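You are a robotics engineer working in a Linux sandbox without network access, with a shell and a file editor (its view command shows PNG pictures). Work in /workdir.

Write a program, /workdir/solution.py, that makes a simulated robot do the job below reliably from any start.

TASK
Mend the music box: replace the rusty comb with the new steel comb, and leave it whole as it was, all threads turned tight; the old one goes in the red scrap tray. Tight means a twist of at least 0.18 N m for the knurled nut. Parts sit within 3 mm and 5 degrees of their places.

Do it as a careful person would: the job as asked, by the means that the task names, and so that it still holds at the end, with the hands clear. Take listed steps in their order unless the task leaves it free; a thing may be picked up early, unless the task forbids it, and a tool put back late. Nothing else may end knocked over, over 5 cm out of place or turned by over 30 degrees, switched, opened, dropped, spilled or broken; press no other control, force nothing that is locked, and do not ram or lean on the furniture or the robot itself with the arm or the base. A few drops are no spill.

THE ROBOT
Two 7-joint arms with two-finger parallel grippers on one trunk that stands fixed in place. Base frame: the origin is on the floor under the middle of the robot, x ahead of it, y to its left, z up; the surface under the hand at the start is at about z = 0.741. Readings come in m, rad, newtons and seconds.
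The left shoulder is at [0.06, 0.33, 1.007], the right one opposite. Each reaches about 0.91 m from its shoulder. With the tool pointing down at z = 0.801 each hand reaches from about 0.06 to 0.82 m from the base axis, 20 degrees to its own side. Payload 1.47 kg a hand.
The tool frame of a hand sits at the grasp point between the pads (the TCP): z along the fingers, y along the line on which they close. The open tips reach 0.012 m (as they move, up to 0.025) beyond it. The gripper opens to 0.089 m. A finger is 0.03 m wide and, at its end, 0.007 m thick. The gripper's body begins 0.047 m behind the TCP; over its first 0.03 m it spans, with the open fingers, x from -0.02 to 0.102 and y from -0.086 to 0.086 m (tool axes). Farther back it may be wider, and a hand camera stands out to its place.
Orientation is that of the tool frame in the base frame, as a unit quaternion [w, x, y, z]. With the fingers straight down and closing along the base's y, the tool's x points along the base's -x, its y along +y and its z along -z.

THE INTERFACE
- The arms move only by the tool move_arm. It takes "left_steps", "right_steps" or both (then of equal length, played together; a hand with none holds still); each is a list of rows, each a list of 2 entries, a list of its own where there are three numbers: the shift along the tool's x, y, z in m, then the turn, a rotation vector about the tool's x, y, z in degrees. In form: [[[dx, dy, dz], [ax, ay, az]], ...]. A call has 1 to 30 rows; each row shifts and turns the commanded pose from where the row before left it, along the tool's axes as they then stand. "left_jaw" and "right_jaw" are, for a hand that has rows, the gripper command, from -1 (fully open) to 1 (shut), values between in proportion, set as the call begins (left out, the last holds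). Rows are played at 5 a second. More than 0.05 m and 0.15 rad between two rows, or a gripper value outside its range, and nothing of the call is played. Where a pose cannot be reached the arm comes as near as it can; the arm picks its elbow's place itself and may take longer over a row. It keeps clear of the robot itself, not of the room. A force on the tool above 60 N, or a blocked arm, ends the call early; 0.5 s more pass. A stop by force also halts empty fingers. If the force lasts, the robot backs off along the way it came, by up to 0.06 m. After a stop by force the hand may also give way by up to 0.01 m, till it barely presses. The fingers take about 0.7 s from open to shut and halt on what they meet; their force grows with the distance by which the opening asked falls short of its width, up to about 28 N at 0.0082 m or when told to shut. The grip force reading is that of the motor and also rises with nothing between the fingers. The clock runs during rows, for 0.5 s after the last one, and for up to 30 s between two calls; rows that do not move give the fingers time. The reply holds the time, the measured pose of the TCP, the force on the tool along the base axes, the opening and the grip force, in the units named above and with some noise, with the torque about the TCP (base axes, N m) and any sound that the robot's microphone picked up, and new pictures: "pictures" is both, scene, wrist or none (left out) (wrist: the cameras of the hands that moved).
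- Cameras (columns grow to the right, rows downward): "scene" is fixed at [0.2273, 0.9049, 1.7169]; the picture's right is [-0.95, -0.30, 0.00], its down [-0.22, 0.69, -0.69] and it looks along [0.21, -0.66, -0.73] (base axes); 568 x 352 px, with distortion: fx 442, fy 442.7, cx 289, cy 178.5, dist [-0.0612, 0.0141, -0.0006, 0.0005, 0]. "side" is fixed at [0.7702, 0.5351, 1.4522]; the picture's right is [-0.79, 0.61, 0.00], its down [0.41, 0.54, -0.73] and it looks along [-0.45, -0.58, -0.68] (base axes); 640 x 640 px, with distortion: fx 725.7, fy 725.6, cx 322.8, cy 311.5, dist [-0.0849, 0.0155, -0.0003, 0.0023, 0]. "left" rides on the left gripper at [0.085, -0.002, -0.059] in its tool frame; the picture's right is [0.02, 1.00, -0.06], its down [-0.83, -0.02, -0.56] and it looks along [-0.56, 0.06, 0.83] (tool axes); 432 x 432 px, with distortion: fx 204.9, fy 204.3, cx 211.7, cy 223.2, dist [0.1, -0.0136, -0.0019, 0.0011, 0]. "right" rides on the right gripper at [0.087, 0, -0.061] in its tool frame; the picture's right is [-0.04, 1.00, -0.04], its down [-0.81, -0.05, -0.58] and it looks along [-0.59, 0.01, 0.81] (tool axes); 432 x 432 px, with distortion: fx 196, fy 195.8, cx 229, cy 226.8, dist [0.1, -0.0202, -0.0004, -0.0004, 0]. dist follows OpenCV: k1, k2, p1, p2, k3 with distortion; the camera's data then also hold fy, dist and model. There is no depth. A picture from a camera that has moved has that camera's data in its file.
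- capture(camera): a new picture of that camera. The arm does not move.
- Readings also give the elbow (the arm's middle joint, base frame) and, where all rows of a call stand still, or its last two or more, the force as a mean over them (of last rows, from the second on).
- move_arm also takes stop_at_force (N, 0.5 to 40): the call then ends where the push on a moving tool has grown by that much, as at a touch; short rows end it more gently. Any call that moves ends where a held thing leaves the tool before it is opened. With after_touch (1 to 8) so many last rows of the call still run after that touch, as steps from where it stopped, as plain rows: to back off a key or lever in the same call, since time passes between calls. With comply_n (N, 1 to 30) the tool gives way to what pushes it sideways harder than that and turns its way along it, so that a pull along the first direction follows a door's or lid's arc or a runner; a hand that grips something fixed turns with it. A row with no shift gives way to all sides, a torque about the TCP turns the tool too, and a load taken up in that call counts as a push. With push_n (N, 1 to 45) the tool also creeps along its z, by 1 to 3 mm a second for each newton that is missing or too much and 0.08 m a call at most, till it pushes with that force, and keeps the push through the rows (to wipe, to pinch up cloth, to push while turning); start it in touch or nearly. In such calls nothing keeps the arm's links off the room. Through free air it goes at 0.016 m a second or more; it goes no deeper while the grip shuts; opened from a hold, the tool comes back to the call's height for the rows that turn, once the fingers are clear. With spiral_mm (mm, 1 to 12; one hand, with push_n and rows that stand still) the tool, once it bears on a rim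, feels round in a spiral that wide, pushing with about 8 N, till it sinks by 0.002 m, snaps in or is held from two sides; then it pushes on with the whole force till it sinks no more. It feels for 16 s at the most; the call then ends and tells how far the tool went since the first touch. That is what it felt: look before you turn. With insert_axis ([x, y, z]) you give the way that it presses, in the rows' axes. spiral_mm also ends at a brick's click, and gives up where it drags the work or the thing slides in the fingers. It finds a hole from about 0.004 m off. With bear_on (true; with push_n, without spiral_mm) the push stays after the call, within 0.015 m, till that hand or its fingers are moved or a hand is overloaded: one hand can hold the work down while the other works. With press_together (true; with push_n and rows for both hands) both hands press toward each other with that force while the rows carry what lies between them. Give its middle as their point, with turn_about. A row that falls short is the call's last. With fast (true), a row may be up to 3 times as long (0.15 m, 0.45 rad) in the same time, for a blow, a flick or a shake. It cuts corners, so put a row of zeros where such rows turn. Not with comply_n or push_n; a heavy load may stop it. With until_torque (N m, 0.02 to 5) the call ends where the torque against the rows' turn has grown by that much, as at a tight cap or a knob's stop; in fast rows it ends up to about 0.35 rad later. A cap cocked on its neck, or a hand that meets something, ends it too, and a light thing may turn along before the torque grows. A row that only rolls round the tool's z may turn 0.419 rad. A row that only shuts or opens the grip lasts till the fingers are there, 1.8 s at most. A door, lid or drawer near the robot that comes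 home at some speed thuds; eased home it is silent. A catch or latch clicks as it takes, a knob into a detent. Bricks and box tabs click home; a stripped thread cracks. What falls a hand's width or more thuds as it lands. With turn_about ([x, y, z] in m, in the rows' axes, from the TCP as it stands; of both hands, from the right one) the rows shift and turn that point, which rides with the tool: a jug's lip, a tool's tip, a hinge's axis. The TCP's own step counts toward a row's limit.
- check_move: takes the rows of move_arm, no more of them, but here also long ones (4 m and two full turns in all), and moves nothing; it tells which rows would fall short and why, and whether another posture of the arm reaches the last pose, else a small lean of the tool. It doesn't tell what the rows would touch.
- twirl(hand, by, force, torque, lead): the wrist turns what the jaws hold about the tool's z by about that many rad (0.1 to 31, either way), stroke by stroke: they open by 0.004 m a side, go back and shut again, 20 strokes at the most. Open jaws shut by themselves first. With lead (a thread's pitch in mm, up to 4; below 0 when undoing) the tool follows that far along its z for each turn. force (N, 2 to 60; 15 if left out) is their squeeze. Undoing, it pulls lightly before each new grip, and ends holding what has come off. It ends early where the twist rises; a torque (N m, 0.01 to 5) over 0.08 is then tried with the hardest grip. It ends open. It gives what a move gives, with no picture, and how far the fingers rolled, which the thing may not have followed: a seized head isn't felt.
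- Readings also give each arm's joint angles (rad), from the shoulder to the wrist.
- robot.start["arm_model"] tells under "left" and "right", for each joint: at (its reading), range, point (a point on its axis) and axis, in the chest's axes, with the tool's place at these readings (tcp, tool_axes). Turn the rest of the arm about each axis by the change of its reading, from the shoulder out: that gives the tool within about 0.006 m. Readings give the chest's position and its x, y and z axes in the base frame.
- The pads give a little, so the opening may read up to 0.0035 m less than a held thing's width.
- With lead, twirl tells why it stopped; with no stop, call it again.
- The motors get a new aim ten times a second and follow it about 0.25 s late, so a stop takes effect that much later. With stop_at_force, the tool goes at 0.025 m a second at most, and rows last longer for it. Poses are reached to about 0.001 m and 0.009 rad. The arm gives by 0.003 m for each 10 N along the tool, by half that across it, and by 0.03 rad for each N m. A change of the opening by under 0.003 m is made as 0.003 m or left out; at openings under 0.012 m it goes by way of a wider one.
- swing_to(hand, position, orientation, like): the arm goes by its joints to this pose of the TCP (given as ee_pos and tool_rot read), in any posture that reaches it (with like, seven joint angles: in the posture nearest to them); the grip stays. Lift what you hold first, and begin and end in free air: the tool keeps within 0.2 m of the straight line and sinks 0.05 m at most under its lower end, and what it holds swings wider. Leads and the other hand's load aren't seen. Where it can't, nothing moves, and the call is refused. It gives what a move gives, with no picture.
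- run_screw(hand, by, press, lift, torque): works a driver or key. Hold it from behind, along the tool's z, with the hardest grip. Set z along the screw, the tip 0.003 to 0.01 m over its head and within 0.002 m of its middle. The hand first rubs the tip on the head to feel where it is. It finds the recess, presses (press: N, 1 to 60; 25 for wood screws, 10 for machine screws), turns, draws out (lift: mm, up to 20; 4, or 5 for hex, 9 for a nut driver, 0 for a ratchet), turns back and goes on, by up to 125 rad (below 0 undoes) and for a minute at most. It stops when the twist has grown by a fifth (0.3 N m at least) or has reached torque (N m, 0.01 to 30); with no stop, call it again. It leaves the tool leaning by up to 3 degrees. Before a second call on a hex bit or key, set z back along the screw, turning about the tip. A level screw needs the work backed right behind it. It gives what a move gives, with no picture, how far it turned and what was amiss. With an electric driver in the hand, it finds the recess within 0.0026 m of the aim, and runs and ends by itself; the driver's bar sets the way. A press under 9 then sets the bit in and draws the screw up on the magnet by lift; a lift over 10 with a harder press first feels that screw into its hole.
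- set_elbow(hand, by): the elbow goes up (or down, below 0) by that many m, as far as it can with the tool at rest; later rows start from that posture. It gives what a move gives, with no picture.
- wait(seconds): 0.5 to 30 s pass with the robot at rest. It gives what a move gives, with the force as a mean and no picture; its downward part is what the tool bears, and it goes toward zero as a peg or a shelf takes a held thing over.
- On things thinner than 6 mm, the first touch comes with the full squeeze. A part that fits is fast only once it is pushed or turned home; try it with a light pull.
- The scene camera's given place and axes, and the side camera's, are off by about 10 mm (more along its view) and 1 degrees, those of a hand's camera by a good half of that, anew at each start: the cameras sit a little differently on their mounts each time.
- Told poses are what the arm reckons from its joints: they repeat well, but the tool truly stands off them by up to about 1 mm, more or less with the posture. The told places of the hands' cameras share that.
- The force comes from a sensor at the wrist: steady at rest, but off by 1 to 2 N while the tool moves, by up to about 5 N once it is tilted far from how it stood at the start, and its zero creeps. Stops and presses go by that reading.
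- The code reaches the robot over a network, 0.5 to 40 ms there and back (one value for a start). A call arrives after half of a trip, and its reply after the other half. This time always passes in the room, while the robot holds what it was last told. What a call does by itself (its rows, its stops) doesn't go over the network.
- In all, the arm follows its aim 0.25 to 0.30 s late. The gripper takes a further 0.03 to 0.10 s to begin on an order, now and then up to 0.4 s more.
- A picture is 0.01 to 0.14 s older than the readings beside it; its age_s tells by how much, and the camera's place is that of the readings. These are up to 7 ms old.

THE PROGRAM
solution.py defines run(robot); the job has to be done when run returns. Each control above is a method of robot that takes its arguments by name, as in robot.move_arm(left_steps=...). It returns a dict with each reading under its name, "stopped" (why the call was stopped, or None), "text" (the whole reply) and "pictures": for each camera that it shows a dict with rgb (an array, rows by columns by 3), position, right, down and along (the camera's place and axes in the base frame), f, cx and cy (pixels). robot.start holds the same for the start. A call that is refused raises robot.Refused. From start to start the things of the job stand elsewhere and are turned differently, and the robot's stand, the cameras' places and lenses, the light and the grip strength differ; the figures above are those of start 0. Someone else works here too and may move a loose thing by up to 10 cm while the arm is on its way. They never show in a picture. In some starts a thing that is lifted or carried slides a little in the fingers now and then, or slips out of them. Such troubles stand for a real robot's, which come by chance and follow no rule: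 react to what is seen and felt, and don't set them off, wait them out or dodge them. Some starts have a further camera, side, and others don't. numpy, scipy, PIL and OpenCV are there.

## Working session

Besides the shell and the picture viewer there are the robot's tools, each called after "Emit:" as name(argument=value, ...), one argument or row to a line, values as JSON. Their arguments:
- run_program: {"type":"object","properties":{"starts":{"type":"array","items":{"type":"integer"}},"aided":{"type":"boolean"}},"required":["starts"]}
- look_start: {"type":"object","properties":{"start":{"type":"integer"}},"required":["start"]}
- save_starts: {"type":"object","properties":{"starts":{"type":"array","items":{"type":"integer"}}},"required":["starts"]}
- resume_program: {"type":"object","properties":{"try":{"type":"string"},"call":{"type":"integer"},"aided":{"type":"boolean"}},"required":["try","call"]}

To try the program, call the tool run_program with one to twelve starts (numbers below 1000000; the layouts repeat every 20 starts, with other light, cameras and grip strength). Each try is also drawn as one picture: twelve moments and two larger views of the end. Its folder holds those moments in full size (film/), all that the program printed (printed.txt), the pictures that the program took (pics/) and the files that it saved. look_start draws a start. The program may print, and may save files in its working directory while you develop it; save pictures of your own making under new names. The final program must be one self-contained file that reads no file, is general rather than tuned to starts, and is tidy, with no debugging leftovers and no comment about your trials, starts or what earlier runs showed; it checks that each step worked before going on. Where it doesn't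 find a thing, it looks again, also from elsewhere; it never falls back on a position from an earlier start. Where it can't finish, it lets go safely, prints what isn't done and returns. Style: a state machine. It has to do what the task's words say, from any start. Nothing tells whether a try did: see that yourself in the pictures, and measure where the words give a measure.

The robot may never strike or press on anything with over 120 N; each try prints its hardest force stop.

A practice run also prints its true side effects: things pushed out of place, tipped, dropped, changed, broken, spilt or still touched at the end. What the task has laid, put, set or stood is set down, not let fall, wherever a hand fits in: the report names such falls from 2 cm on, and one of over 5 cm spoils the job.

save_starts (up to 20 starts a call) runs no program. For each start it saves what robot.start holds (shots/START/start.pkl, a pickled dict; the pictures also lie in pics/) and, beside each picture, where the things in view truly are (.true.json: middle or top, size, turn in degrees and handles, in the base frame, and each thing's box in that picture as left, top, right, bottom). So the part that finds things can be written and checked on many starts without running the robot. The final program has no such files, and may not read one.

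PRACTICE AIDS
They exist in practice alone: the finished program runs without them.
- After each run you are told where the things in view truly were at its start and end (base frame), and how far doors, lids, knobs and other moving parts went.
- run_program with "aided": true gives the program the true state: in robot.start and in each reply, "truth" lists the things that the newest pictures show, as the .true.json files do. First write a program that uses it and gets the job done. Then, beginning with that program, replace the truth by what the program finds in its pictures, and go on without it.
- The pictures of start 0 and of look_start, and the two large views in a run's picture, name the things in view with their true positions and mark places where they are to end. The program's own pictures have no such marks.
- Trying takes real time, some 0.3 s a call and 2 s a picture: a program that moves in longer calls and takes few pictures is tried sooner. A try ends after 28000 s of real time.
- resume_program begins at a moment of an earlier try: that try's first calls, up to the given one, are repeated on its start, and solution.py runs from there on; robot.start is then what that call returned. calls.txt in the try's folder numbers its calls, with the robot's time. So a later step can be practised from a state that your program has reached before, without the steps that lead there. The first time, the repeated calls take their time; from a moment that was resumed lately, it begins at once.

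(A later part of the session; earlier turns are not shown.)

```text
truly, at the start (base frame, m): cylinder music box middle [0.417, -0.021, 0.783], turned -25.0 degrees; steel comb middle [0.462, 0.202, 0.743], turned 179.0 degrees; brass clamp bar middle [0.404, -0.05, 0.811], turned -25.0 degrees; knurled nut middle [0.372, -0.035, 0.824], turned -25.0 degrees; knurled nut middle [0.437, -0.065, 0.824], turned -25.0 degrees; rusty comb middle [0.411, -0.035, 0.799], turned -25.0 degrees; red scrap tray top [0.452, -0.303, 0.741], turned -95.0 degrees; leaflet middle [0.684, 0.052, 0.86], turned -89.0 degrees; red scrap tray middle [0.452, -0.303, 0.748], turned -95.0 degrees
truly, at the end (base frame, m): cylinder music box middle [0.417, -0.021, 0.783], turned -25.0 degrees; steel comb middle [0.463, 0.204, 0.743], turned 179.0 degrees; brass clamp bar middle [0.404, -0.05, 0.811], turned -25.0 degrees; knurled nut middle [0.372, -0.035, 0.824], turned -25.0 degrees; knurled nut middle [0.437, -0.065, 0.824], turned -25.0 degrees; rusty comb middle [0.411, -0.035, 0.799], turned -25.0 degrees; red scrap tray top [0.452, -0.303, 0.741], turned -95.0 degrees; red scrap tray middle [0.452, -0.303, 0.748], turned -95.0 degrees; leaflet middle [0.684, 0.052, 0.86], turned -89.0 degrees
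F [0.1, -0.2, -4.0] T [0.0, 0.02, -0.01] w 0.0189 28.0 j7 0.463 stop  
    steel comb [([0.413, -0.034, 0.873], -25.0, 0)]
back t 96.6 p [0.4631 0.2188 0.8958] e [-0.2 -0.1 -1.2] er [ 0.2 -0.1 -0. ] F [-0.1, 0.0, -4.3] T [0.04, -0.02, -0.01] w 0.0189 28.2 j7 -2.894 stop  
    steel comb [([0.463, 0.202, 0.873], 179.0, 0)]
set t 100.7 p [0.4638 0.219  0.7662] e [0.5 0.1 0. ] er [ 0.1 -0.1  0.1] F [-0.5, -0.1, -2.3] T [0.0, 0.11, -0.03] w 0.0189 28.7 j7 -2.854 stop stopped in row 7 (left hand): the force on the tool changed by as much 
    steel comb [([0.463, 0.203, 0.743], 179.0, 0)]
    steel comb [([0.463, 0.203, 0.743], 179.0, 0)]
at steel t 110.4 p [0.4633 0.2197 0.7663] e [ 0.  -0.2 -0.4] er [ 0.1 -0.1  0.1] F [-0.1, -0.1, 0.1] T [0.02, -0.01, 0.0] w 0.0336 0.1 j7 -2.85 stop  
grip t 111.7 p [0.4632 0.2197 0.7664] e [-0.1 -0.2 -0.3] er [ 0.1 -0.1 -0. ] F [-1.2, -0.1, 0.3] T [-0.02, -0.18, -0.02] w 0.0189 28.1 j7 -2.854 stop  
lift t 116.0 p [0.4633 0.2197 0.9061] e [ 0.  -0.2 -0.6] er [ 0.2 -0.1  0.1] F [0.0, 0.0, -4.1] T [0.04, 0.01, 0.0] w 0.0189 28.1 j7 -2.897 stop  
    steel comb [([0.463, 0.203, 0.883], 179.0, 0)]
carry t 121.3 p [ 0.4045 -0.0496  0.8958] e [ 0.   0.4 -1.2] er [ 0.   0.  -0.2] F [0.2, 0.1, -4.1] T [-0.03, 0.05, 0.0] w 0.0189 27.9 j7 0.463 stop  
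    steel comb [([0.413, -0.034, 0.873], -25.0, 0)]
back t 126.7 p [0.4637 0.2204 0.8957] e [ 0.4  0.5 -1.3] er [ 0.1 -0.1 -0.1] F [0.1, -0.1, -4.1] T [0.05, 0.01, -0.01] w 0.0189 28.5 j7 -2.902 stop  
    steel comb [([0.463, 0.203, 0.873], 179.0, 0)]
set t 130.8 p [0.4636 0.2201 0.7665] e [0.3 0.2 0. ] er [ 0.1 -0.1 -0.1] F [-0.5, -0.1, -2.9] T [-0.01, -0.06, -0.03] w 0.0189 28.5 j7 -2.847 stop stopped in row 8 (left hand): the force on the tool changed by as much 
 t 144.5 p [ 0.4284 -0.0328  0.9267] e [-0.7 -0.  -0.3] er [-0.2 -0.1 -0.2] F [-0.1, -0.4, -0.1] T [0.07, -0.01, 0.0] w 0.0888 0.1 j7 -2.539 stop  
 t 147.4 p [ 0.405  -0.0501  0.9467] e [ 0.5 -0.1 -0.3] er [-0.1 -0.1 -0.1] F [0.0, 0.0, -0.2] T [0.02, 0.02, 0.0] w 0.0888 0.1 j7 -1.667 stop  
 t 149.3 p [ 0.4037 -0.0504  0.8772] e [-0.8 -0.4  0.2] er [-0.1 -0.1  0. ] F [-0.2, -0.1, -0.2] T [0.01, -0.02, 0.0] w 0.0888 0.1 j7 -1.632 stop  
 t 152.2 p [ 0.4086 -0.0996  0.8969] e [-0.3  0.2 -0.1] er [-0.1  0.1 -0.1] F [-0.3, 0.1, -0.1] T [0.0, -0.04, 0.0] w 0.0888 0.0 j7 -0.829 stop  
 t 155.2 p [ 0.3713 -0.0735  0.9176] e [-0.4 -0.6  0.6] er [ 0.2 -0.2  0. ] F [-0.2, -0.2, -0.5] T [0.04, -0.03, 0.0] w 0.0888 0.0 j7 0.283 stop

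start 26: the program ran to its end; ended at 146 s after 97 calls; force stops 0; side effects: none; picture: runs/006_start26/film.png
truly, at the start (base frame, m): cylinder music box middle [0.313, 0.06, 0.772], turned -91.0 degrees; steel comb middle [0.498, 0.06, 0.736], turned -15.0 degrees; brass clamp bar middle [0.284, 0.06, 0.798], turned -91.0 degrees; knurled nut middle [0.284, 0.093, 0.81], turned -91.0 degrees; knurled nut middle [0.283, 0.027, 0.811], turned 157.0 degrees; rusty comb middle [0.3, 0.06, 0.788], turned -91.0 degrees; red scrap tray top [0.401, -0.296, 0.734], turned -102.0 degrees; red scrap tray middle [0.401, -0.296, 0.742], turned -102.0 degrees; leaflet middle [0.719, -0.001, 0.863], turned -103.0 degrees
truly, at the end (base frame, m): cylinder music box middle [0.313, 0.06, 0.772], turned -91.0 degrees; steel comb middle [0.5, 0.065, 0.736], turned -15.0 degrees; brass clamp bar middle [0.284, 0.06, 0.798], turned -91.0 degrees; knurled nut middle [0.284, 0.093, 0.81], turned -91.0 degrees; knurled nut middle [0.283, 0.027, 0.811], turned 157.0 degrees; rusty comb middle [0.3, 0.06, 0.788], turned -91.0 degrees; red scrap tray top [0.401, -0.296, 0.734], turned -102.0 degrees; red scrap tray middle [0.401, -0.296, 0.742], turned -102.0 degrees
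] e [-0.5 -0.5 -0.6] er [-0.1  0.2  0.1] F [-0.2, 0.0, -2.2] T [0.0, -0.04, 0.0] w 0.0177 28.1 j7 -0.689 stop  
    steel comb [([0.268, 0.06, 0.866], 89.0, 0)]
back t 88.3 p [0.4947 0.047  0.8894] e [-0.3  0.  -0.6] er [-0.1 -0.2  0.2] F [0.1, -0.2, -2.2] T [0.0, 0.0, -0.01] w 0.0177 27.7 j7 -2.887 stop  
    steel comb [([0.499, 0.063, 0.866], -15.0, 0)]
set t 92.5 p [0.4951 0.0475 0.7595] e [0.1 0.5 0. ] er [-0.1 -0.2  0.3] F [0.2, -0.1, -2.0] T [0.0, 0.02, 0.0] w 0.0177 28.2 j7 -2.944 stop stopped in row 8 (left hand): the force on the tool changed by as much 
    steel comb [([0.499, 0.064, 0.736], -15.0, 0)]
    steel comb [([0.499, 0.064, 0.736], -15.0, 0)]
at steel t 102.3 p [0.4945 0.0488 0.7595] e [-0.5 -0.2 -0.2] er [-0.1 -0.1  0.3] F [0.0, -0.2, 0.4] T [0.02, -0.01, -0.01] w 0.0339 0.0 j7 -2.93 stop  
grip t 103.9 p [0.4945 0.0491 0.7599] e [-0.5  0.1  0.2] er [-0.3 -0.2  0.3] F [-1.2, 0.3, 1.4] T [-0.06, -0.11, -0.01] w 0.0177 27.7 j7 -2.93 stop  
lift t 108.2 p [0.4946 0.0494 0.8986] e [-0.4  0.4 -1.1] er [-0.1 -0.2  0.3] F [0.0, 0.0, -2.2] T [-0.01, 0.0, -0.01] w 0.0177 27.7 j7 -2.873 stop  
    steel comb [([0.5, 0.065, 0.875], -15.0, 0)]
carry t 112.1 p [0.2831 0.0598 0.8893] e [-0.4 -0.2 -0.7] er [0.2 0.1 0. ] F [0.5, -0.5, -2.2] T [0.06, 0.04, 0.0] w 0.0177 28.4 j7 -0.689 stop  
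    steel comb [([0.268, 0.062, 0.865], 89.0, 0)]
back t 116.1 p [0.4946 0.0494 0.889 ] e [-0.4  0.4 -1. ] er [ 0.1 -0.2  0.2] F [0.4, -0.1, -2.3] T [-0.01, 0.02, -0.01] w 0.0177 28.5 j7 -2.871 stop  
    steel comb [([0.5, 0.065, 0.865], -15.0, 0)]
set t 120.3 p [0.4947 0.0489 0.76  ] e [-0.3 -0.1  0. ] er [-0.  -0.1  0.2] F [0.1, 0.1, -2.3] T [-0.03, 0.02, -0.01] w 0.0177 27.7 j7 -2.937 stop stopped in row 8 (left hand): the force on the tool changed by as much 
 t 135.2 p [0.3086 0.0444 0.9199] e [-0.6 -0.1 -0.1] er [-0.2  0.2 -0.2] F [0.9, -0.1, 0.1] T [0.01, 0.14, -0.01] w 0.0888 0.1 j7 -1.614 stop  
 t 138.1 p [0.2825 0.06   0.9393] e [-1.   0.  -0.7] er [-0.1  0.1  0.2] F [0.4, -0.3, -0.4] T [0.05, 0.06, 0.0] w 0.0888 0.1 j7 -0.517 stop  
 t 140.0 p [0.2828 0.0597 0.8692] e [-0.7 -0.3 -0.8] er [-0.1  0.1  0.2] F [0.6, -0.3, 0.3] T [0.04, 0.1, -0.01] w 0.0888 0.0 j7 -0.483 stop  
 t 142.9 p [0.2387 0.0357 0.8896] e [-1.1 -0.1 -0.4] er [0.  0.  0.1] F [0.8, -0.1, 0.0] T [0.01, 0.14, 0.0] w 0.0888 0.0 j7 0.567 stop  
 t 145.8 p [0.2482 0.0802 0.9093] e [-1.  -0.4 -0.7] er [-0.2  0.1  0. ] F [0.5, -0.4, -0.2] T [0.05, 0.07, -0.01] w 0.0888 0.1 j7 1.688 stop

start 27: the program ran to its end; ended at 139 s after 97 calls; force stops 0; side effects: none; picture: runs/006_start27/film.png
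truly, at the start (base frame, m): cylinder music box middle [0.442, 0.107, 0.785], turned -69.0 degrees; steel comb middle [0.596, 0.231, 0.746], turned -72.0 degrees; brass clamp bar middle [0.413, 0.096, 0.812], turned -69.0 degrees; knurled nut middle [0.4, 0.129, 0.826], turned 131.0 degrees; knurled nut middle [0.425, 0.063, 0.824], turned -69.0 degrees; rusty comb middle [0.428, 0.102, 0.801], turned -69.0 degrees; red scrap tray top [0.55, -0.194, 0.744], turned -97.0 degrees; red scrap tray middle [0.55, -0.194, 0.75], turned -97.0 degrees
truly, at the end (base frame, m): cylinder music box middle [0.442, 0.107, 0.785], turned -69.0 degrees; steel comb middle [0.596, 0.231, 0.746], turned -72.0 degrees; brass clamp bar middle [0.413, 0.096, 0.812], turned -69.0 degrees; knurled nut middle [0.4, 0.129, 0.826], turned 131.0 degrees; knurled nut middle [0.425, 0.063, 0.824], turned -69.0 degrees; rusty comb middle [0.428, 0.102, 0.801], turned -69.0 degrees; red scrap tray top [0.55, -0.194, 0.744], turned -97.0 degrees; red scrap tray middle [0.55, -0.194, 0.75], turned -97.0 degrees; leaflet middle [0.79, 0.165, 0.876], turned -84.0 degrees
6 -0.8] er [-0.3  0.   0. ] F [-0.1, -0.3, -2.7] T [0.03, 0.02, 0.01] w 0.0185 28.2 j7 -0.607 stop  
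    steel comb [([0.427, 0.102, 0.876], -69.0, 0)]
back t 84.7 p [0.5803 0.2259 0.8995] e [-0.  -0.  -0.5] er [ 0.2 -0.1  0.1] F [0.1, -0.1, -2.4] T [0.01, 0.01, 0.01] w 0.0185 28.1 j7 -1.154 stop  
    steel comb [([0.596, 0.231, 0.876], -72.0, 0)]
set t 89.0 p [0.5799 0.2257 0.7696] e [-0.4 -0.2  0. ] er [-0.2 -0.  -0. ] F [-0.1, 0.2, -2.6] T [-0.03, 0.0, 0.01] w 0.0185 28.3 j7 -1.237 stop stopped in row 8 (left hand): the force on the tool changed by as much 
    steel comb [([0.596, 0.231, 0.746], -72.0, 0)]
    steel comb [([0.596, 0.231, 0.746], -72.0, 0)]
at steel t 98.6 p [0.5801 0.2261 0.7696] e [-0.2  0.2 -0.1] er [-0.2 -0.  -0. ] F [-0.1, 0.1, 0.2] T [-0.01, -0.01, 0.01] w 0.0339 0.1 j7 -1.23 stop  
grip t 100.0 p [0.5799 0.2262 0.7695] e [-0.4  0.3 -0.2] er [-0.2 -0.  -0. ] F [-0.1, 0.0, -0.1] T [-0.05, -0.06, 0.02] w 0.0185 27.3 j7 -1.23 stop  
lift t 104.3 p [0.5796 0.226  0.9091] e [-0.7  0.1 -0.6] er [-0.1  0.1 -0. ] F [0.1, 0.0, -2.7] T [0.0, 0.04, 0.01] w 0.0185 27.1 j7 -1.138 stop  
    steel comb [([0.596, 0.231, 0.885], -72.0, 0)]
carry t 107.3 p [0.4113 0.096  0.8989] e [-1.2  0.  -1.1] er [-0.1  0.1 -0.2] F [-0.1, 0.1, -2.5] T [-0.03, 0.02, 0.01] w 0.0185 27.9 j7 -0.611 stop  
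    steel comb [([0.428, 0.102, 0.876], -69.0, 0)]
back t 110.2 p [0.58   0.2255 0.8985] e [-0.3 -0.4 -1.5] er [0.  0.  0.1] F [0.3, -0.1, -2.6] T [-0.01, 0.06, 0.01] w 0.0185 28.0 j7 -1.15 stop  
    steel comb [([0.596, 0.23, 0.875], -72.0, 0)]
set t 114.6 p [0.5801 0.2258 0.7692] e [-0.2 -0.1  0. ] er [0.  0.  0.1] F [0.1, 0.0, -2.1] T [-0.02, 0.03, 0.02] w 0.0185 27.9 j7 -1.223 stop stopped in row 8 (left hand): the force on the tool changed by as much 
 t 127.8 p [0.4414 0.0913 0.9304] e [-0.7 -0.   0.4] er [-0.1  0.   0.1] F [0.6, 0.3, 0.4] T [-0.05, 0.08, 0.0] w 0.0889 0.1 j7 -2.161 stop  
 t 130.7 p [0.4116 0.0959 0.9505] e [-0.9 -0.1  0.5] er [ 0.1 -0.1  0.1] F [-0.1, -0.2, 0.1] T [0.03, -0.02, 0.0] w 0.0889 0.1 j7 -1.086 stop  
 t 132.7 p [0.4117 0.0957 0.8805] e [-0.8 -0.3  0.5] er [ 0.1 -0.1  0.1] F [0.4, 0.3, 0.4] T [-0.04, 0.06, -0.01] w 0.0889 0.1 j7 -1.11 stop  
 t 135.6 p [0.3801 0.0569 0.9007] e [-0.9 -0.2  0.7] er [ 0.1  0.  -0.1] F [0.3, -0.1, -0.4] T [0.02, 0.05, -0.01] w 0.0889 0.0 j7 -0.054 stop  
 t 138.6 p [0.3725 0.1025 0.9209] e [-0.5  0.2  0.9] er [ 0.1 -0.   0.2] F [0.2, 0.1, -0.1] T [-0.01, 0.02, -0.01] w 0.0889 0.1 j7 1.018 stop

start 28: the program ran to its end; ended at 140 s after 97 calls; force stops 0; side effects: none; picture: runs/006_start28/film.png
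truly, at the start (base frame, m): cylinder music box middle [0.417, 0.135, 0.793], turned -94.0 degrees; steel comb middle [0.592, 0.121, 0.754], turned 56.0 degrees; brass clamp bar middle [0.386, 0.137, 0.821], turned -94.0 degrees; knurled nut middle [0.388, 0.173, 0.834], turned -94.0 degrees; knurled nut middle [0.383, 0.102, 0.835], turned 70.0 degrees; rusty comb middle [0.403, 0.136, 0.81], turned -94.0 degrees; red scrap tray top [0.477, -0.158, 0.751], turned -106.0 degrees; red scrap tray middle [0.477, -0.158, 0.758], turned -106.0 degrees
truly, at the end (base frame, m): cylinder music box middle [0.417, 0.135, 0.793], turned -94.0 degrees; steel comb middle [0.591, 0.122, 0.754], turned 56.0 degrees; brass clamp bar middle [0.386, 0.137, 0.821], turned -94.0 degrees; knurled nut middle [0.388, 0.173, 0.834], turned -94.0 degrees; knurled nut middle [0.383, 0.102, 0.835], turned 70.0 degrees; rusty comb middle [0.403, 0.136, 0.81], turned -94.0 degrees; red scrap tray top [0.477, -0.158, 0.751], turned -106.0 degrees; red scrap tray middle [0.477, -0.158, 0.758], turned -106.0 degrees
43 0.138  0.9065] e [-1.2  0.5 -1.5] er [-0.1  0.1 -0.1] F [0.2, 0.2, -2.1] T [-0.02, 0.03, 0.0] w 0.0189 27.7 j7 -1.176 stop  
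    steel comb [([0.368, 0.139, 0.883], 86.0, 0)]
back t 84.3 p [0.6052 0.1118 0.9067] e [-0.7  0.2 -1.3] er [ 0.   0.  -0.1] F [-0.2, 0.0, -1.2] T [-0.01, -0.04, 0.01] w 0.0189 27.7 j7 -1.73 stop  
    steel comb [([0.591, 0.122, 0.883], 56.0, 0)]
set t 88.5 p [0.6055 0.1118 0.7776] e [-0.4  0.2  0. ] er [0.  0.  0.1] F [0.3, 0.1, -1.7] T [-0.01, 0.02, 0.0] w 0.0189 28.2 j7 -1.696 stop stopped in row 8 (left hand): the force on the tool changed by as much 
    steel comb [([0.591, 0.121, 0.754], 56.0, 0)]
    steel comb [([0.591, 0.121, 0.754], 56.0, 0)]
at steel t 98.1 p [0.6043 0.1115 0.7776] e [-0.6 -0.1 -0.1] er [0.  0.  0.1] F [0.3, 0.2, 0.5] T [-0.02, 0.05, 0.01] w 0.0336 0.1 j7 -1.682 stop  
grip t 99.4 p [0.6043 0.1115 0.7777] e [-0.6 -0.1  0. ] er [-0.1 -0.1  0.1] F [0.1, 0.2, 0.5] T [0.03, -0.06, 0.0] w 0.0189 27.9 j7 -1.682 stop  
lift t 103.7 p [0.6046 0.1117 0.9168] e [-0.3  0.1 -0.9] er [-0.1  0.1  0.1] F [0.1, 0.2, -2.3] T [-0.03, 0.01, -0.01] w 0.0189 27.8 j7 -1.714 stop  
    steel comb [([0.591, 0.122, 0.893], 56.0, 0)]
carry t 106.8 p [0.3847 0.1378 0.9064] e [-0.8  0.3 -1.6] er [0. 0. 0.] F [0.1, 0.0, -1.6] T [0.0, 0.0, 0.0] w 0.0189 27.6 j7 -1.175 stop  
    steel comb [([0.368, 0.14, 0.883], 86.0, 0)]
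back t 109.7 p [0.604  0.1116 0.9071] e [-0.9 -0.  -0.9] er [ 0.  -0.3  0.1] F [0.1, 0.1, -1.8] T [-0.05, -0.02, 0.0] w 0.0189 28.0 j7 -1.721 stop  
    steel comb [([0.59, 0.122, 0.884], 56.0, 0)]
set t 114.0 p [0.6044 0.112  0.7775] e [-0.5  0.4  0. ] er [-0.1 -0.2  0.2] F [-0.1, 0.0, -1.3] T [-0.03, 0.02, 0.0] w 0.0189 27.8 j7 -1.688 stop stopped in row 8 (left hand): the force on the tool changed by as much 
 t 128.2 p [0.4112 0.1209 0.9383] e [0.8 0.2 0.3] er [-0.3 -0.  -0.2] F [-0.2, 0.0, -0.2] T [-0.01, -0.03, -0.01] w 0.0888 0.0 j7 -1.588 stop  
 t 132.6 p [0.386  0.1375 0.9577] e [ 0.5  0.  -0.3] er [-0.2  0.  -0.1] F [-0.3, -0.1, 0.0] T [0.0, -0.03, -0.02] w 0.0888 0.0 j7 -0.517 stop  
 t 134.5 p [0.3858 0.1379 0.8885] e [0.3 0.4 0.5] er [-0.2  0.  -0.1] F [-0.2, -0.2, 0.0] T [0.02, -0.03, -0.01] w 0.0888 0.0 j7 -0.51 stop  
 t 137.4 p [0.3414 0.1154 0.9077] e [ 0.8 -0.2 -0.3] er [-0.2 -0.1 -0.1] F [-0.1, 0.0, 0.0] T [0.0, -0.02, 0.0] w 0.0888 0.1 j7 0.553 stop  
 t 140.3 p [0.353  0.1599 0.9282] e [0.7 0.  0.2] er [ 0.1 -0.1 -0.1] F [-0.3, -0.2, 0.0] T [0.02, -0.05, 0.0] w 0.0888 0.0 j7 1.581 stop

start 31: the program ran to its end; ended at 146 s after 97 calls; force stops 0; side effects: none; picture: runs/006_start31/film.png
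truly, at the start (base frame, m): cylinder music box middle [0.552, -0.121, 0.785], turned -138.0 degrees; steel comb middle [0.457, 0.284, 0.746], turned 121.0 degrees; brass clamp bar middle [0.531, -0.098, 0.812], turned -138.0 degrees; knurled nut middle [0.557, -0.074, 0.825], turned -138.0 degrees; knurled nut middle [0.505, -0.122, 0.826], turned 74.0 degrees; rusty comb middle [0.543, -0.11, 0.801], turned -138.0 degrees; red scrap tray top [0.58, -0.355, 0.744], turned -90.0 degrees; red scrap tray middle [0.58, -0.355, 0.751], turned -90.0 degrees
truly, at the end (base frame, m): cylinder music box middle [0.552, -0.121, 0.785], turned -138.0 degrees; steel comb middle [0.459, 0.217, 0.746], turned 107.0 degrees; brass clamp bar middle [0.531, -0.098, 0.812], turned -138.0 degrees; knurled nut middle [0.557, -0.074, 0.825], turned -138.0 degrees; knurled nut middle [0.505, -0.122, 0.826], turned 74.0 degrees; rusty comb middle [0.543, -0.11, 0.801], turned -138.0 degrees; red scrap tray top [0.58, -0.355, 0.744], turned -90.0 degrees; leaflet middle [0.857, -0.018, 0.871], turned -89.0 degrees; red scrap tray middle [0.58, -0.355, 0.751], turned -90.0 degrees
far as the arm can: row 11 (row 11: the arm is stretched; short by 0.024 m and 0.087 rad)']
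    steel comb [([0.459, 0.217, 0.746], 107.0, 0)]
back t 89.7 p [0.413  0.1778 0.899 ] e [-61.8 -44.   -1. ] er [ 0.1  0.1 61.1] F [0.1, 0.1, -0.2] T [-0.02, 0.01, -0.01] w 0.0 22.7 j7 0.22 stop  
    steel comb [([0.459, 0.217, 0.746], 107.0, 0)]
set t 94.4 p [0.4131 0.1777 0.764 ] e [-61.7 -44.1   0. ] er [ 0.2 -0.1 61.1] F [0.0, 0.1, 0.5] T [-0.03, -0.01, 0.0] w 0.0 22.4 j7 0.18 stop stopped in row 10 (left hand): the force on the tool changed by as muc 
    steel comb [([0.459, 0.217, 0.746], 107.0, 0)]
    steel comb [([0.459, 0.217, 0.746], 107.0, 0)]
at steel t 104.1 p [0.4132 0.1773 0.7692] e [-61.6 -44.5  -0.5] er [ 0.3 -0.  61.1] F [0.0, 0.2, 0.3] T [-0.04, -0.01, 0.0] w 0.0338 0.1 j7 0.188 stop  
grip t 105.7 p [0.413  0.1773 0.7691] e [-61.8 -44.5  -0.6] er [ 0.3 -0.  61.1] F [0.0, 0.4, 0.2] T [-0.07, 0.0, 0.0] w 0.0 23.3 j7 0.188 stop  
lift t 110.0 p [0.4133 0.1774 0.9094] e [-61.5 -44.4  -0.3] er [ 0.2 -0.1 61.1] F [0.3, 0.4, 0.1] T [-0.07, 0.02, 0.0] w 0.0 23.0 j7 0.213 stop  
    steel comb [([0.459, 0.217, 0.746], 107.0, 0)]
carry t 113.6 p [0.72   0.071  0.8991] e [189.  169.   -0.9] er [-0.1 -0.  61.1] F [0.0, -0.2, 0.4] T [0.02, -0.01, 0.01] w 0.0 23.1 j7 -0.969 stop  
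    steel comb [([0.459, 0.217, 0.746], 107.0, 0)]
back t 117.3 p [0.4133 0.1777 0.8988] e [-61.5 -44.1  -1.2] er [ 0.4 -0.1 60.9] F [0.5, 0.1, -0.2] T [-0.02, 0.07, 0.01] w 0.0 22.9 j7 0.216 stop  
    steel comb [([0.459, 0.217, 0.746], 107.0, 0)]
set t 122.0 p [0.413  0.1773 0.764 ] e [-61.8 -44.5   0. ] er [ 0.1 -0.1 60.8] F [0.3, 0.1, 0.4] T [-0.03, 0.01, 0.01] w 0.0 22.5 j7 0.182 stop stopped in row 10 (left hand): the force on the tool changed by as muc 
 t 134.9 p [ 0.5363 -0.1269  0.9299] e [-0.9  0.4 -0.1] er [-0.3  0.1  0.1] F [0.3, 0.2, -0.1] T [-0.03, 0.04, 0.01] w 0.0889 0.1 j7 -1.417 stop  
 t 137.9 p [ 0.5302 -0.0975  0.9498] e [-0.8  0.5 -0.2] er [-0.   0.1 -0.1] F [0.3, -0.2, -0.3] T [0.03, 0.04, 0.01] w 0.0889 0.0 j7 -0.335 stop  
 t 139.8 p [ 0.5294 -0.0975  0.8802] e [-1.6  0.5  0.2] er [-0.   0.1 -0.1] F [0.2, -0.2, -0.1] T [0.03, 0.03, 0.01] w 0.0889 0.1 j7 -0.361 stop  
 t 142.7 p [ 0.482  -0.0821  0.9001] e [-1.4  0.4  0.1] er [ 0.1 -0.2 -0.1] F [0.3, 0.1, 0.0] T [-0.02, 0.04, 0.01] w 0.0889 0.1 j7 0.791 stop  
 t 145.7 p [ 0.5217 -0.0583  0.9195] e [-1.   0.6 -0.5] er [-0.1 -0.1  0.2] F [0.1, 0.1, -0.1] T [-0.02, 0.02, 0.01] w 0.0889 0.2 j7 1.758 stop

start 32: the program ran to its end; ended at 144 s after 97 calls; force stops 0; side effects: none; picture: runs/006_start32/film.png
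truly, at the start (base frame, m): cylinder music box middle [0.57, 0.13, 0.783], turned -111.0 degrees; steel comb middle [0.606, 0.398, 0.745], turned -59.0 degrees; brass clamp bar middle [0.541, 0.14, 0.81], turned -111.0 degrees; knurled nut middle [0.553, 0.173, 0.824], turned -136.0 degrees; knurled nut middle [0.529, 0.108, 0.825], turned -102.0 degrees; rusty comb middle [0.556, 0.135, 0.799], turned -111.0 degrees; red scrap tray top [0.549, -0.157, 0.743], turned -88.0 degrees; red scrap tray middle [0.549, -0.157, 0.749], turned -88.0 degrees
truly, at the end (base frame, m): cylinder music box middle [0.57, 0.13, 0.783], turned -111.0 degrees; steel comb middle [0.607, 0.398, 0.745], turned -59.0 degrees; brass clamp bar middle [0.541, 0.14, 0.81], turned -111.0 degrees; knurled nut middle [0.553, 0.173, 0.824], turned -136.0 degrees; knurled nut middle [0.529, 0.108, 0.825], turned -102.0 degrees; rusty comb middle [0.556, 0.135, 0.799], turned -111.0 degrees; red scrap tray top [0.549, -0.157, 0.743], turned -88.0 degrees; red scrap tray middle [0.549, -0.157, 0.749], turned -88.0 degrees; leaflet middle [0.89, 0.058, 0.879], turned -87.0 degrees
[-0.4  0.1 -1.3] er [-0.  -0.2 -0. ] F [0.3, 0.0, -2.8] T [0.01, 0.07, 0.0] w 0.0185 27.9 j7 -1.534 stop  
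    steel comb [([0.556, 0.134, 0.874], -111.0, 0)]
back t 87.8 p [0.5917 0.3896 0.8979] e [-0.3  0.  -1.1] er [-0.1 -0.1  0.1] F [0.3, 0.0, -2.4] T [-0.03, 0.05, 0.0] w 0.0185 28.2 j7 -1.187 stop  
    steel comb [([0.606, 0.397, 0.874], -59.0, 0)]
set t 91.9 p [0.592  0.3895 0.7689] e [ 0.  -0.1  0. ] er [-0.1 -0.1  0. ] F [0.1, -0.1, -2.4] T [0.01, 0.03, 0.0] w 0.0185 27.6 j7 -1.222 stop stopped in row 7 (left hand): the force on the tool changed by as much 
    steel comb [([0.607, 0.398, 0.745], -59.0, 0)]
    steel comb [([0.607, 0.398, 0.745], -59.0, 0)]
at steel t 101.9 p [0.5932 0.3895 0.7681] e [ 0.2 -0.1 -0.6] er [-0.1 -0.1  0. ] F [0.4, 0.0, 0.1] T [0.01, 0.06, 0.01] w 0.0339 0.1 j7 -1.208 stop  
grip t 103.5 p [0.5932 0.3895 0.7686] e [ 0.2 -0.1 -0.1] er [-0.1 -0.1 -0.1] F [-1.1, 0.4, 3.5] T [0.04, 0.21, 0.02] w 0.0185 28.1 j7 -1.21 stop  
lift t 107.9 p [0.5925 0.3892 0.9074] e [-0.5 -0.4 -1.3] er [-0.1 -0.1 -0.1] F [0.0, -0.3, -3.1] T [0.03, 0.03, -0.01] w 0.0185 28.2 j7 -1.171 stop  
    steel comb [([0.607, 0.398, 0.884], -59.0, 0)]
carry t 111.1 p [0.541  0.1409 0.8979] e [ 0.   0.4 -1.1] er [ 0.1 -0.1  0.2] F [0.6, 0.0, -2.6] T [0.0, 0.08, 0.0] w 0.0185 27.7 j7 -1.527 stop  
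    steel comb [([0.557, 0.135, 0.874], -110.0, 0)]
back t 114.3 p [0.5925 0.3898 0.8975] e [-0.5  0.2 -1.5] er [ 0.   0.  -0.1] F [0.2, 0.0, -2.8] T [-0.03, 0.04, 0.0] w 0.0185 27.9 j7 -1.185 stop  
    steel comb [([0.607, 0.398, 0.874], -59.0, 0)]
set t 118.6 p [0.5928 0.3893 0.769 ] e [-0.2 -0.3  0. ] er [ 0.   0.  -0.2] F [-0.1, 0.2, -2.1] T [-0.05, 0.0, -0.01] w 0.0185 27.5 j7 -1.216 stop stopped in row 8 (left hand): the force on the tool changed by as much 
 t 132.7 p [0.5591 0.1172 0.9288] e [-0.8  0.  -0.2] er [-0.1  0.2 -0.2] F [0.1, 0.3, -0.1] T [-0.05, 0.02, 0.0] w 0.0889 0.0 j7 -1.518 stop  
 t 135.7 p [0.5406 0.1409 0.9492] e [-0.4  0.4  0.2] er [0.3 0.  0.1] F [-0.1, 0.3, -0.3] T [-0.05, -0.02, 0.0] w 0.0889 0.1 j7 -0.476 stop  
 t 137.7 p [0.54   0.1406 0.8785] e [-1.   0.1 -0.5] er [0.3 0.  0.1] F [-0.1, -0.1, 0.2] T [0.02, -0.01, 0.0] w 0.0889 0.1 j7 -0.497 stop  
 t 140.9 p [0.4911 0.1324 0.8991] e [-0.5 -0.3  0.1] er [0.3 0.  0.1] F [-0.1, 0.1, -0.3] T [-0.02, -0.01, -0.01] w 0.0889 0.0 j7 0.534 stop  
 t 143.8 p [0.5149 0.1713 0.9187] e [-0.9 -0.3 -0.3] er [ 0.1 -0.   0.1] F [0.0, -0.2, 0.1] T [0.02, 0.01, 0.0] w 0.0889 0.2 j7 1.567 stop

start 36: the program ran to its end; ended at 141 s after 97 calls; force stops 0; side effects: none; picture: runs/006_start36/film.png
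truly, at the start (base frame, m): cylinder music box middle [0.592, 0.078, 0.794], turned -89.0 degrees; steel comb middle [0.652, 0.294, 0.754], turned 50.0 degrees; brass clamp bar middle [0.56, 0.077, 0.822], turned -89.0 degrees; knurled nut middle [0.56, 0.114, 0.836], turned -22.0 degrees; knurled nut middle [0.561, 0.041, 0.836], turned -31.0 degrees; rusty comb middle [0.577, 0.078, 0.811], turned -89.0 degrees; red scrap tray top [0.511, -0.26, 0.752], turned -82.0 degrees; red scrap tray middle [0.511, -0.26, 0.76], turned -82.0 degrees
truly, at the end (base frame, m): cylinder music box middle [0.592, 0.078, 0.794], turned -89.0 degrees; steel comb middle [0.649, 0.296, 0.754], turned 50.0 degrees; brass clamp bar middle [0.56, 0.077, 0.822], turned -89.0 degrees; knurled nut middle [0.56, 0.114, 0.836], turned -22.0 degrees; knurled nut middle [0.561, 0.041, 0.836], turned -31.0 degrees; rusty comb middle [0.577, 0.078, 0.811], turned -89.0 degrees; red scrap tray top [0.511, -0.26, 0.752], turned -82.0 degrees; leaflet middle [0.838, 0.101, 0.874], turned -97.0 degrees; red scrap tray middle [0.511, -0.26, 0.76], turned -82.0 degrees
.9073] e [-0.6 -0.6 -0.7] er [-0.2  0.2 -0.2] F [0.2, -0.1, -2.4] T [0.01, 0.0, -0.02] w 0.0191 28.1 j7 -1.131 stop  
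    steel comb [([0.543, 0.078, 0.884], 91.0, 0)]
back t 86.1 p [0.6632 0.2838 0.9069] e [-0.8 -0.3 -1.1] er [ 0.  -0.1  0.1] F [-0.2, 0.3, -2.6] T [-0.06, -0.04, -0.01] w 0.0191 27.7 j7 -2.243 stop  
    steel comb [([0.65, 0.296, 0.884], 50.0, 0)]
set t 90.3 p [0.6637 0.2842 0.778 ] e [-0.3  0.1  0. ] er [ 0.  -0.1  0.1] F [0.4, 0.1, -2.2] T [-0.04, 0.03, 0.02] w 0.0191 27.8 j7 -2.269 stop stopped in row 7 (left hand): the force on the tool changed by as much 
    steel comb [([0.65, 0.296, 0.754], 50.0, 0)]
    steel comb [([0.65, 0.296, 0.754], 50.0, 0)]
at steel t 99.7 p [0.6631 0.2851 0.777 ] e [ 0.1  0.  -0.7] er [ 0.  -0.1  0.1] F [0.1, 0.0, -0.3] T [0.0, 0.01, 0.0] w 0.0335 0.1 j7 -2.26 stop  
grip t 101.3 p [0.6629 0.2852 0.7772] e [-0.1  0.1 -0.5] er [ 0.  -0.1  0.1] F [0.4, -0.1, -0.4] T [0.02, -0.1, -0.03] w 0.0191 27.5 j7 -2.262 stop  
lift t 105.6 p [0.6626 0.2847 0.9177] e [-0.4 -0.4  0. ] er [-0.1 -0.2  0.1] F [-0.1, 0.1, -2.7] T [-0.04, -0.02, 0.0] w 0.0191 27.7 j7 -2.243 stop  
    steel comb [([0.648, 0.296, 0.894], 50.0, 0)]
carry t 108.8 p [0.5601 0.0775 0.9064] e [-0.4  0.  -1.6] er [-0.1  0.2 -0.4] F [0.3, 0.2, -2.7] T [-0.03, 0.03, 0.01] w 0.0191 27.7 j7 -1.127 stop  
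    steel comb [([0.543, 0.077, 0.884], 91.0, 0)]
back t 111.9 p [0.6628 0.2847 0.9069] e [-0.2 -0.4 -1.1] er [0.1 0.2 0.1] F [0.3, 0.5, -3.3] T [-0.08, 0.02, 0.0] w 0.0191 27.8 j7 -2.239 stop  
    steel comb [([0.648, 0.297, 0.884], 50.0, 0)]
set t 116.3 p [0.6636 0.285  0.7771] e [ 0.6 -0.1  0. ] er [0.1 0.  0.1] F [-0.2, -0.1, -1.8] T [0.01, -0.08, 0.0] w 0.0191 28.6 j7 -2.264 stop stopped in row 9 (left hand): the force on the tool changed by as much 
 t 130.1 p [0.5867 0.0628 0.9391] e [-0.  -0.2  1.1] er [-0.1  0.   0. ] F [-0.2, 0.1, 0.1] T [-0.01, -0.03, 0.0] w 0.0889 0.2 j7 -2.037 stop  
 t 133.0 p [0.5605 0.0777 0.9592] e [0.  0.2 1.2] er [ 0.1 -0.1 -0. ] F [-0.2, 0.0, 0.0] T [0.0, -0.03, 0.0] w 0.0889 0.0 j7 -1.005 stop  
 t 134.9 p [0.5602 0.0776 0.8889] e [-0.3  0.1  0.9] er [ 0.1 -0.1 -0. ] F [0.0, -0.1, 0.1] T [0.02, 0.0, -0.01] w 0.0889 0.1 j7 -1.031 stop  
 t 137.8 p [0.5175 0.0518 0.9088] e [-0.1  0.1  0.8] er [ 0.  -0.1 -0.1] F [0.0, 0.1, 0.2] T [-0.01, 0.0, 0.0] w 0.0889 0.1 j7 -0.033 stop  
 t 140.7 p [0.5252 0.0967 0.9293] e [-0.3 -0.2  1.3] er [ 0.1 -0.1  0. ] F [-0.1, 0.0, -0.1] T [0.0, -0.02, 0.0] w 0.0889 0.0 j7 1.014 stop

start 38: the program ran to its end; ended at 146 s after 97 calls; force stops 0; side effects: none; picture: runs/006_start38/film.png
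truly, at the start (base frame, m): cylinder music box middle [0.45, 0.129, 0.79], turned -50.0 degrees; steel comb middle [0.466, 0.447, 0.752], turned 88.0 degrees; brass clamp bar middle [0.427, 0.109, 0.816], turned -50.0 degrees; knurled nut middle [0.405, 0.135, 0.829], turned 94.0 degrees; knurled nut middle [0.449, 0.083, 0.828], turned -50.0 degrees; rusty comb middle [0.439, 0.12, 0.805], turned -50.0 degrees; red scrap tray top [0.507, -0.17, 0.75], turned -75.0 degrees; red scrap tray middle [0.507, -0.17, 0.757], turned -75.0 degrees; leaflet middle [0.711, 0.203, 0.89], turned -89.0 degrees
truly, at the end (base frame, m): cylinder music box middle [0.45, 0.129, 0.79], turned -50.0 degrees; steel comb middle [0.462, 0.447, 0.752], turned 88.0 degrees; brass clamp bar middle [0.427, 0.109, 0.816], turned -50.0 degrees; knurled nut middle [0.405, 0.135, 0.829], turned 94.0 degrees; knurled nut middle [0.449, 0.083, 0.828], turned -50.0 degrees; rusty comb middle [0.439, 0.12, 0.805], turned -50.0 degrees; red scrap tray top [0.507, -0.17, 0.75], turned -75.0 degrees; leaflet middle [0.711, 0.203, 0.89], turned -89.0 degrees; red scrap tray middle [0.507, -0.17, 0.757], turned -75.0 degrees
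2  0.2 -1.1] er [ 0.1 -0.  -0.3] F [-0.2, 0.3, -2.2] T [-0.03, -0.04, -0.01] w 0.0179 28.2 j7 -0.326 stop  
    steel comb [([0.415, 0.099, 0.882], 130.0, 0)]
back t 90.4 p [0.4805 0.4463 0.9056] e [-0.4  0.9 -0.4] er [ 0.1 -0.2  0.4] F [-0.3, 0.2, -2.2] T [-0.01, -0.05, 0.0] w 0.0179 27.5 j7 -1.84 stop  
    steel comb [([0.464, 0.446, 0.882], 88.0, 0)]
set t 94.8 p [0.4798 0.446  0.7756] e [-1.1  0.6  0. ] er [-0.2  0.   0.2] F [-0.2, 0.1, -2.0] T [0.0, -0.05, -0.01] w 0.0179 28.0 j7 -2.096 stop stopped in row 7 (left hand): the force on the tool changed by as much 
    steel comb [([0.463, 0.447, 0.752], 88.0, 0)]
    steel comb [([0.463, 0.447, 0.752], 88.0, 0)]
at steel t 104.5 p [0.4783 0.4466 0.7754] e [-0.6  0.2 -0.3] er [-0.1  0.1  0.2] F [-0.2, 0.0, 0.1] T [0.0, -0.02, 0.01] w 0.0335 0.0 j7 -2.098 stop  
grip t 106.1 p [0.4781 0.4466 0.7755] e [-0.8  0.2 -0.2] er [-0.1 -0.1 -0.3] F [0.0, 0.2, 0.2] T [-0.03, -0.04, 0.0] w 0.0179 27.9 j7 -2.105 stop  
lift t 110.5 p [0.478  0.4466 0.9149] e [-0.9  0.2 -0.8] er [-0.1 -0.1 -0.3] F [-0.1, 0.1, -2.2] T [0.0, -0.02, -0.01] w 0.0179 28.0 j7 -1.841 stop  
    steel comb [([0.462, 0.447, 0.892], 88.0, 0)]
carry t 114.3 p [0.4267 0.1089 0.9053] e [-0.3 -0.1 -0.7] er [0.  0.  0.1] F [-0.1, 0.2, -2.2] T [-0.01, -0.03, -0.01] w 0.0179 28.0 j7 -0.325 stop  
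    steel comb [([0.415, 0.099, 0.882], 130.0, 0)]
back t 118.1 p [0.4787 0.447  0.9051] e [-0.2  0.6 -0.9] er [ 0.1 -0.2  0.1] F [-0.8, 0.0, -2.2] T [0.0, -0.12, -0.01] w 0.0179 27.9 j7 -1.843 stop  
    steel comb [([0.462, 0.447, 0.882], 88.0, 0)]
set t 122.4 p [0.4783 0.4467 0.7754] e [-0.6  0.3  0. ] er [-0.1  0.2  0.1] F [-0.2, 0.0, -2.1] T [0.01, -0.04, 0.0] w 0.0179 27.9 j7 -2.107 stop stopped in row 8 (left hand): the force on the tool changed by as much 
 t 135.3 p [0.4565 0.1146 0.9356] e [-0.   0.4 -0.4] er [-0.1 -0.1 -0. ] F [0.2, -0.4, 0.3] T [0.07, 0.03, 0.01] w 0.0889 0.0 j7 -2.459 stop  
 t 138.3 p [0.4274 0.1094 0.9563] e [0.4 0.4 0.3] er [-0.  -0.1 -0.1] F [0.2, -0.5, 0.0] T [0.06, 0.04, 0.01] w 0.0889 0.2 j7 -1.421 stop  
 t 140.3 p [0.4273 0.1093 0.8856] e [ 0.3  0.3 -0.4] er [-0.  -0.1 -0.1] F [0.1, -0.5, 0.2] T [0.05, 0.01, 0.0] w 0.0889 0.1 j7 -1.424 stop  
 t 143.3 p [0.4096 0.0626 0.9063] e [-0.3  0.6  0.3] er [ 0.1 -0.1  0. ] F [0.0, -0.3, 0.1] T [0.04, 0.0, 0.0] w 0.0889 0.0 j7 -0.426 stop  
 t 146.3 p [0.3874 0.1019 0.9257] e [-0.2 -0.2 -0.3] er [ 0.  -0.1 -0. ] F [0.0, -0.3, 0.1] T [0.03, 0.01, 0.0] w 0.0889 0.2 j7 0.672 stop

start 39: the program ran to its end; ended at 151 s after 98 calls; force stops 0; side effects: none; picture: runs/006_start39/film.png
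truly, at the start (base frame, m): cylinder music box middle [0.449, 0.187, 0.775], turned -84.0 degrees; steel comb middle [0.442, 0.397, 0.739], turned -143.0 degrees; brass clamp bar middle [0.42, 0.184, 0.801], turned -84.0 degrees; knurled nut middle [0.417, 0.217, 0.814], turned -132.0 degrees; knurled nut middle [0.423, 0.151, 0.813], turned -84.0 degrees; rusty comb middle [0.436, 0.185, 0.791], turned -84.0 degrees; red scrap tray top [0.489, -0.208, 0.737], turned -87.0 degrees; red scrap tray middle [0.489, -0.208, 0.744], turned -87.0 degrees; leaflet middle [0.746, 0.074, 0.858], turned -95.0 degrees; black key middle [0.391, 0.831, 0.746], turned -85.0 degrees
truly, at the end (base frame, m): cylinder music box middle [0.449, 0.187, 0.775], turned -84.0 degrees; steel comb middle [0.444, 0.395, 0.739], turned -143.0 degrees; brass clamp bar middle [0.42, 0.184, 0.801], turned -84.0 degrees; knurled nut middle [0.417, 0.217, 0.814], turned -132.0 degrees; knurled nut middle [0.423, 0.151, 0.813], turned -84.0 degrees; rusty comb middle [0.436, 0.185, 0.791], turned -84.0 degrees; red scrap tray top [0.489, -0.208, 0.737], turned -87.0 degrees; leaflet middle [0.746, 0.074, 0.858], turned -95.0 degrees
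 0.8919] e [ 0.2 -0.5 -1.1] er [-0.2 -0.   0. ] F [0.3, -0.1, -2.4] T [-0.01, 0.07, 0.0] w 0.0177 27.4 j7 -1.119 stop  
    steel comb [([0.435, 0.186, 0.868], -84.0, 0)]
back t 96.2 p [0.4322 0.4091 0.8921] e [-0.4  0.6 -0.9] er [ 0.  -0.1  0.3] F [0.3, -0.1, -2.4] T [0.04, 0.05, 0.0] w 0.0177 28.3 j7 -2.644 stop  
    steel comb [([0.441, 0.396, 0.869], -143.0, 0)]
set t 100.7 p [0.4329 0.4086 0.7621] e [0.3 0.1 0. ] er [ 0.  -0.1 -0.1] F [-0.3, -0.2, -2.3] T [0.04, -0.03, 0.01] w 0.0177 27.0 j7 -2.772 stop stopped in row 8 (left hand): the force on the tool changed by as much 
    steel comb [([0.443, 0.396, 0.739], -143.0, 0)]
    steel comb [([0.443, 0.396, 0.739], -143.0, 0)]
at steel t 110.5 p [0.4333 0.409  0.7619] e [-0.3  0.5 -0.8] er [ 0.   0.  -0.1] F [0.1, 0.1, 0.1] T [-0.02, 0.01, 0.0] w 0.0345 0.0 j7 -2.773 stop  
grip t 112.1 p [0.4332 0.409  0.762 ] e [-0.4  0.5 -0.7] er [ 0.   0.  -0.1] F [0.5, -0.1, 0.1] T [0.11, -0.07, 0.01] w 0.0177 27.7 j7 -2.773 stop  
lift t 116.5 p [0.4331 0.4088 0.9017] e [-0.5  0.3 -1. ] er [ 0.1  0.  -0.1] F [0.1, 0.0, -2.5] T [0.0, 0.03, 0.0] w 0.0177 28.0 j7 -2.649 stop  
    steel comb [([0.443, 0.395, 0.878], -143.0, 0)]
carry t 119.5 p [0.4201 0.1841 0.8915] e [ 0.1  0.1 -1.5] er [ 0.  -0.2  0.1] F [0.3, 0.2, -2.4] T [-0.03, 0.06, 0.0] w 0.0177 27.9 j7 -1.11 stop  
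    steel comb [([0.436, 0.186, 0.869], -84.0, 0)]
back t 122.5 p [0.4336 0.4091 0.8927] e [ 0.   0.6 -0.3] er [ 0.3 -0.3  0.2] F [-0.1, -0.4, -2.2] T [0.05, -0.02, 0.02] w 0.0177 27.8 j7 -2.641 stop  
    steel comb [([0.442, 0.395, 0.868], -143.0, 0)]
set t 126.9 p [0.4342 0.4087 0.762 ] e [0.6 0.2 0. ] er [-0.1  0.1  0.2] F [0.1, 0.2, -2.2] T [-0.02, 0.03, 0.0] w 0.0177 28.4 j7 -2.775 stop stopped in row 8 (left hand): the force on the tool changed by as much 
 t 139.7 p [0.4468 0.172  0.9217] e [-0.6  0.2 -1.3] er [-0.2  0.  -0.1] F [0.5, 0.0, 0.3] T [-0.01, 0.08, 0.0] w 0.0887 0.1 j7 -1.751 stop  
 t 142.7 p [0.4199 0.1834 0.942 ] e [-0.1 -0.6 -1. ] er [0.1 0.2 0.3] F [0.5, 0.3, 0.0] T [-0.05, 0.08, 0.0] w 0.0887 0.1 j7 -0.717 stop  
 t 144.8 p [0.4196 0.1833 0.8726] e [-0.4 -0.7 -0.4] er [0.1 0.2 0.3] F [0.7, 0.0, 0.1] T [0.0, 0.11, 0.0] w 0.0887 0.0 j7 -0.73 stop  
 t 147.8 p [0.379  0.1545 0.8927] e [-0.5 -0.1 -0.3] er [ 0.1 -0.1  0.1] F [0.6, 0.3, -0.4] T [-0.03, 0.08, 0.0] w 0.0887 0.0 j7 0.304 stop  
 t 150.8 p [0.383  0.2001 0.9119] e [-0.5 -0.2 -1.1] er [0.1 0.1 0.2] F [0.6, 0.0, 0.1] T [0.0, 0.09, 0.02] w 0.0887 0.1 j7 1.321 stop
```

```bash
cd /workdir; ls runs
```

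```text
002_start0
003_start0
004_start0
005_start0
006_start21
006_start22
006_start23
006_start25
006_start26
006_start27
006_start28
006_start31
006_start32
006_start36
006_start38
006_start39
```

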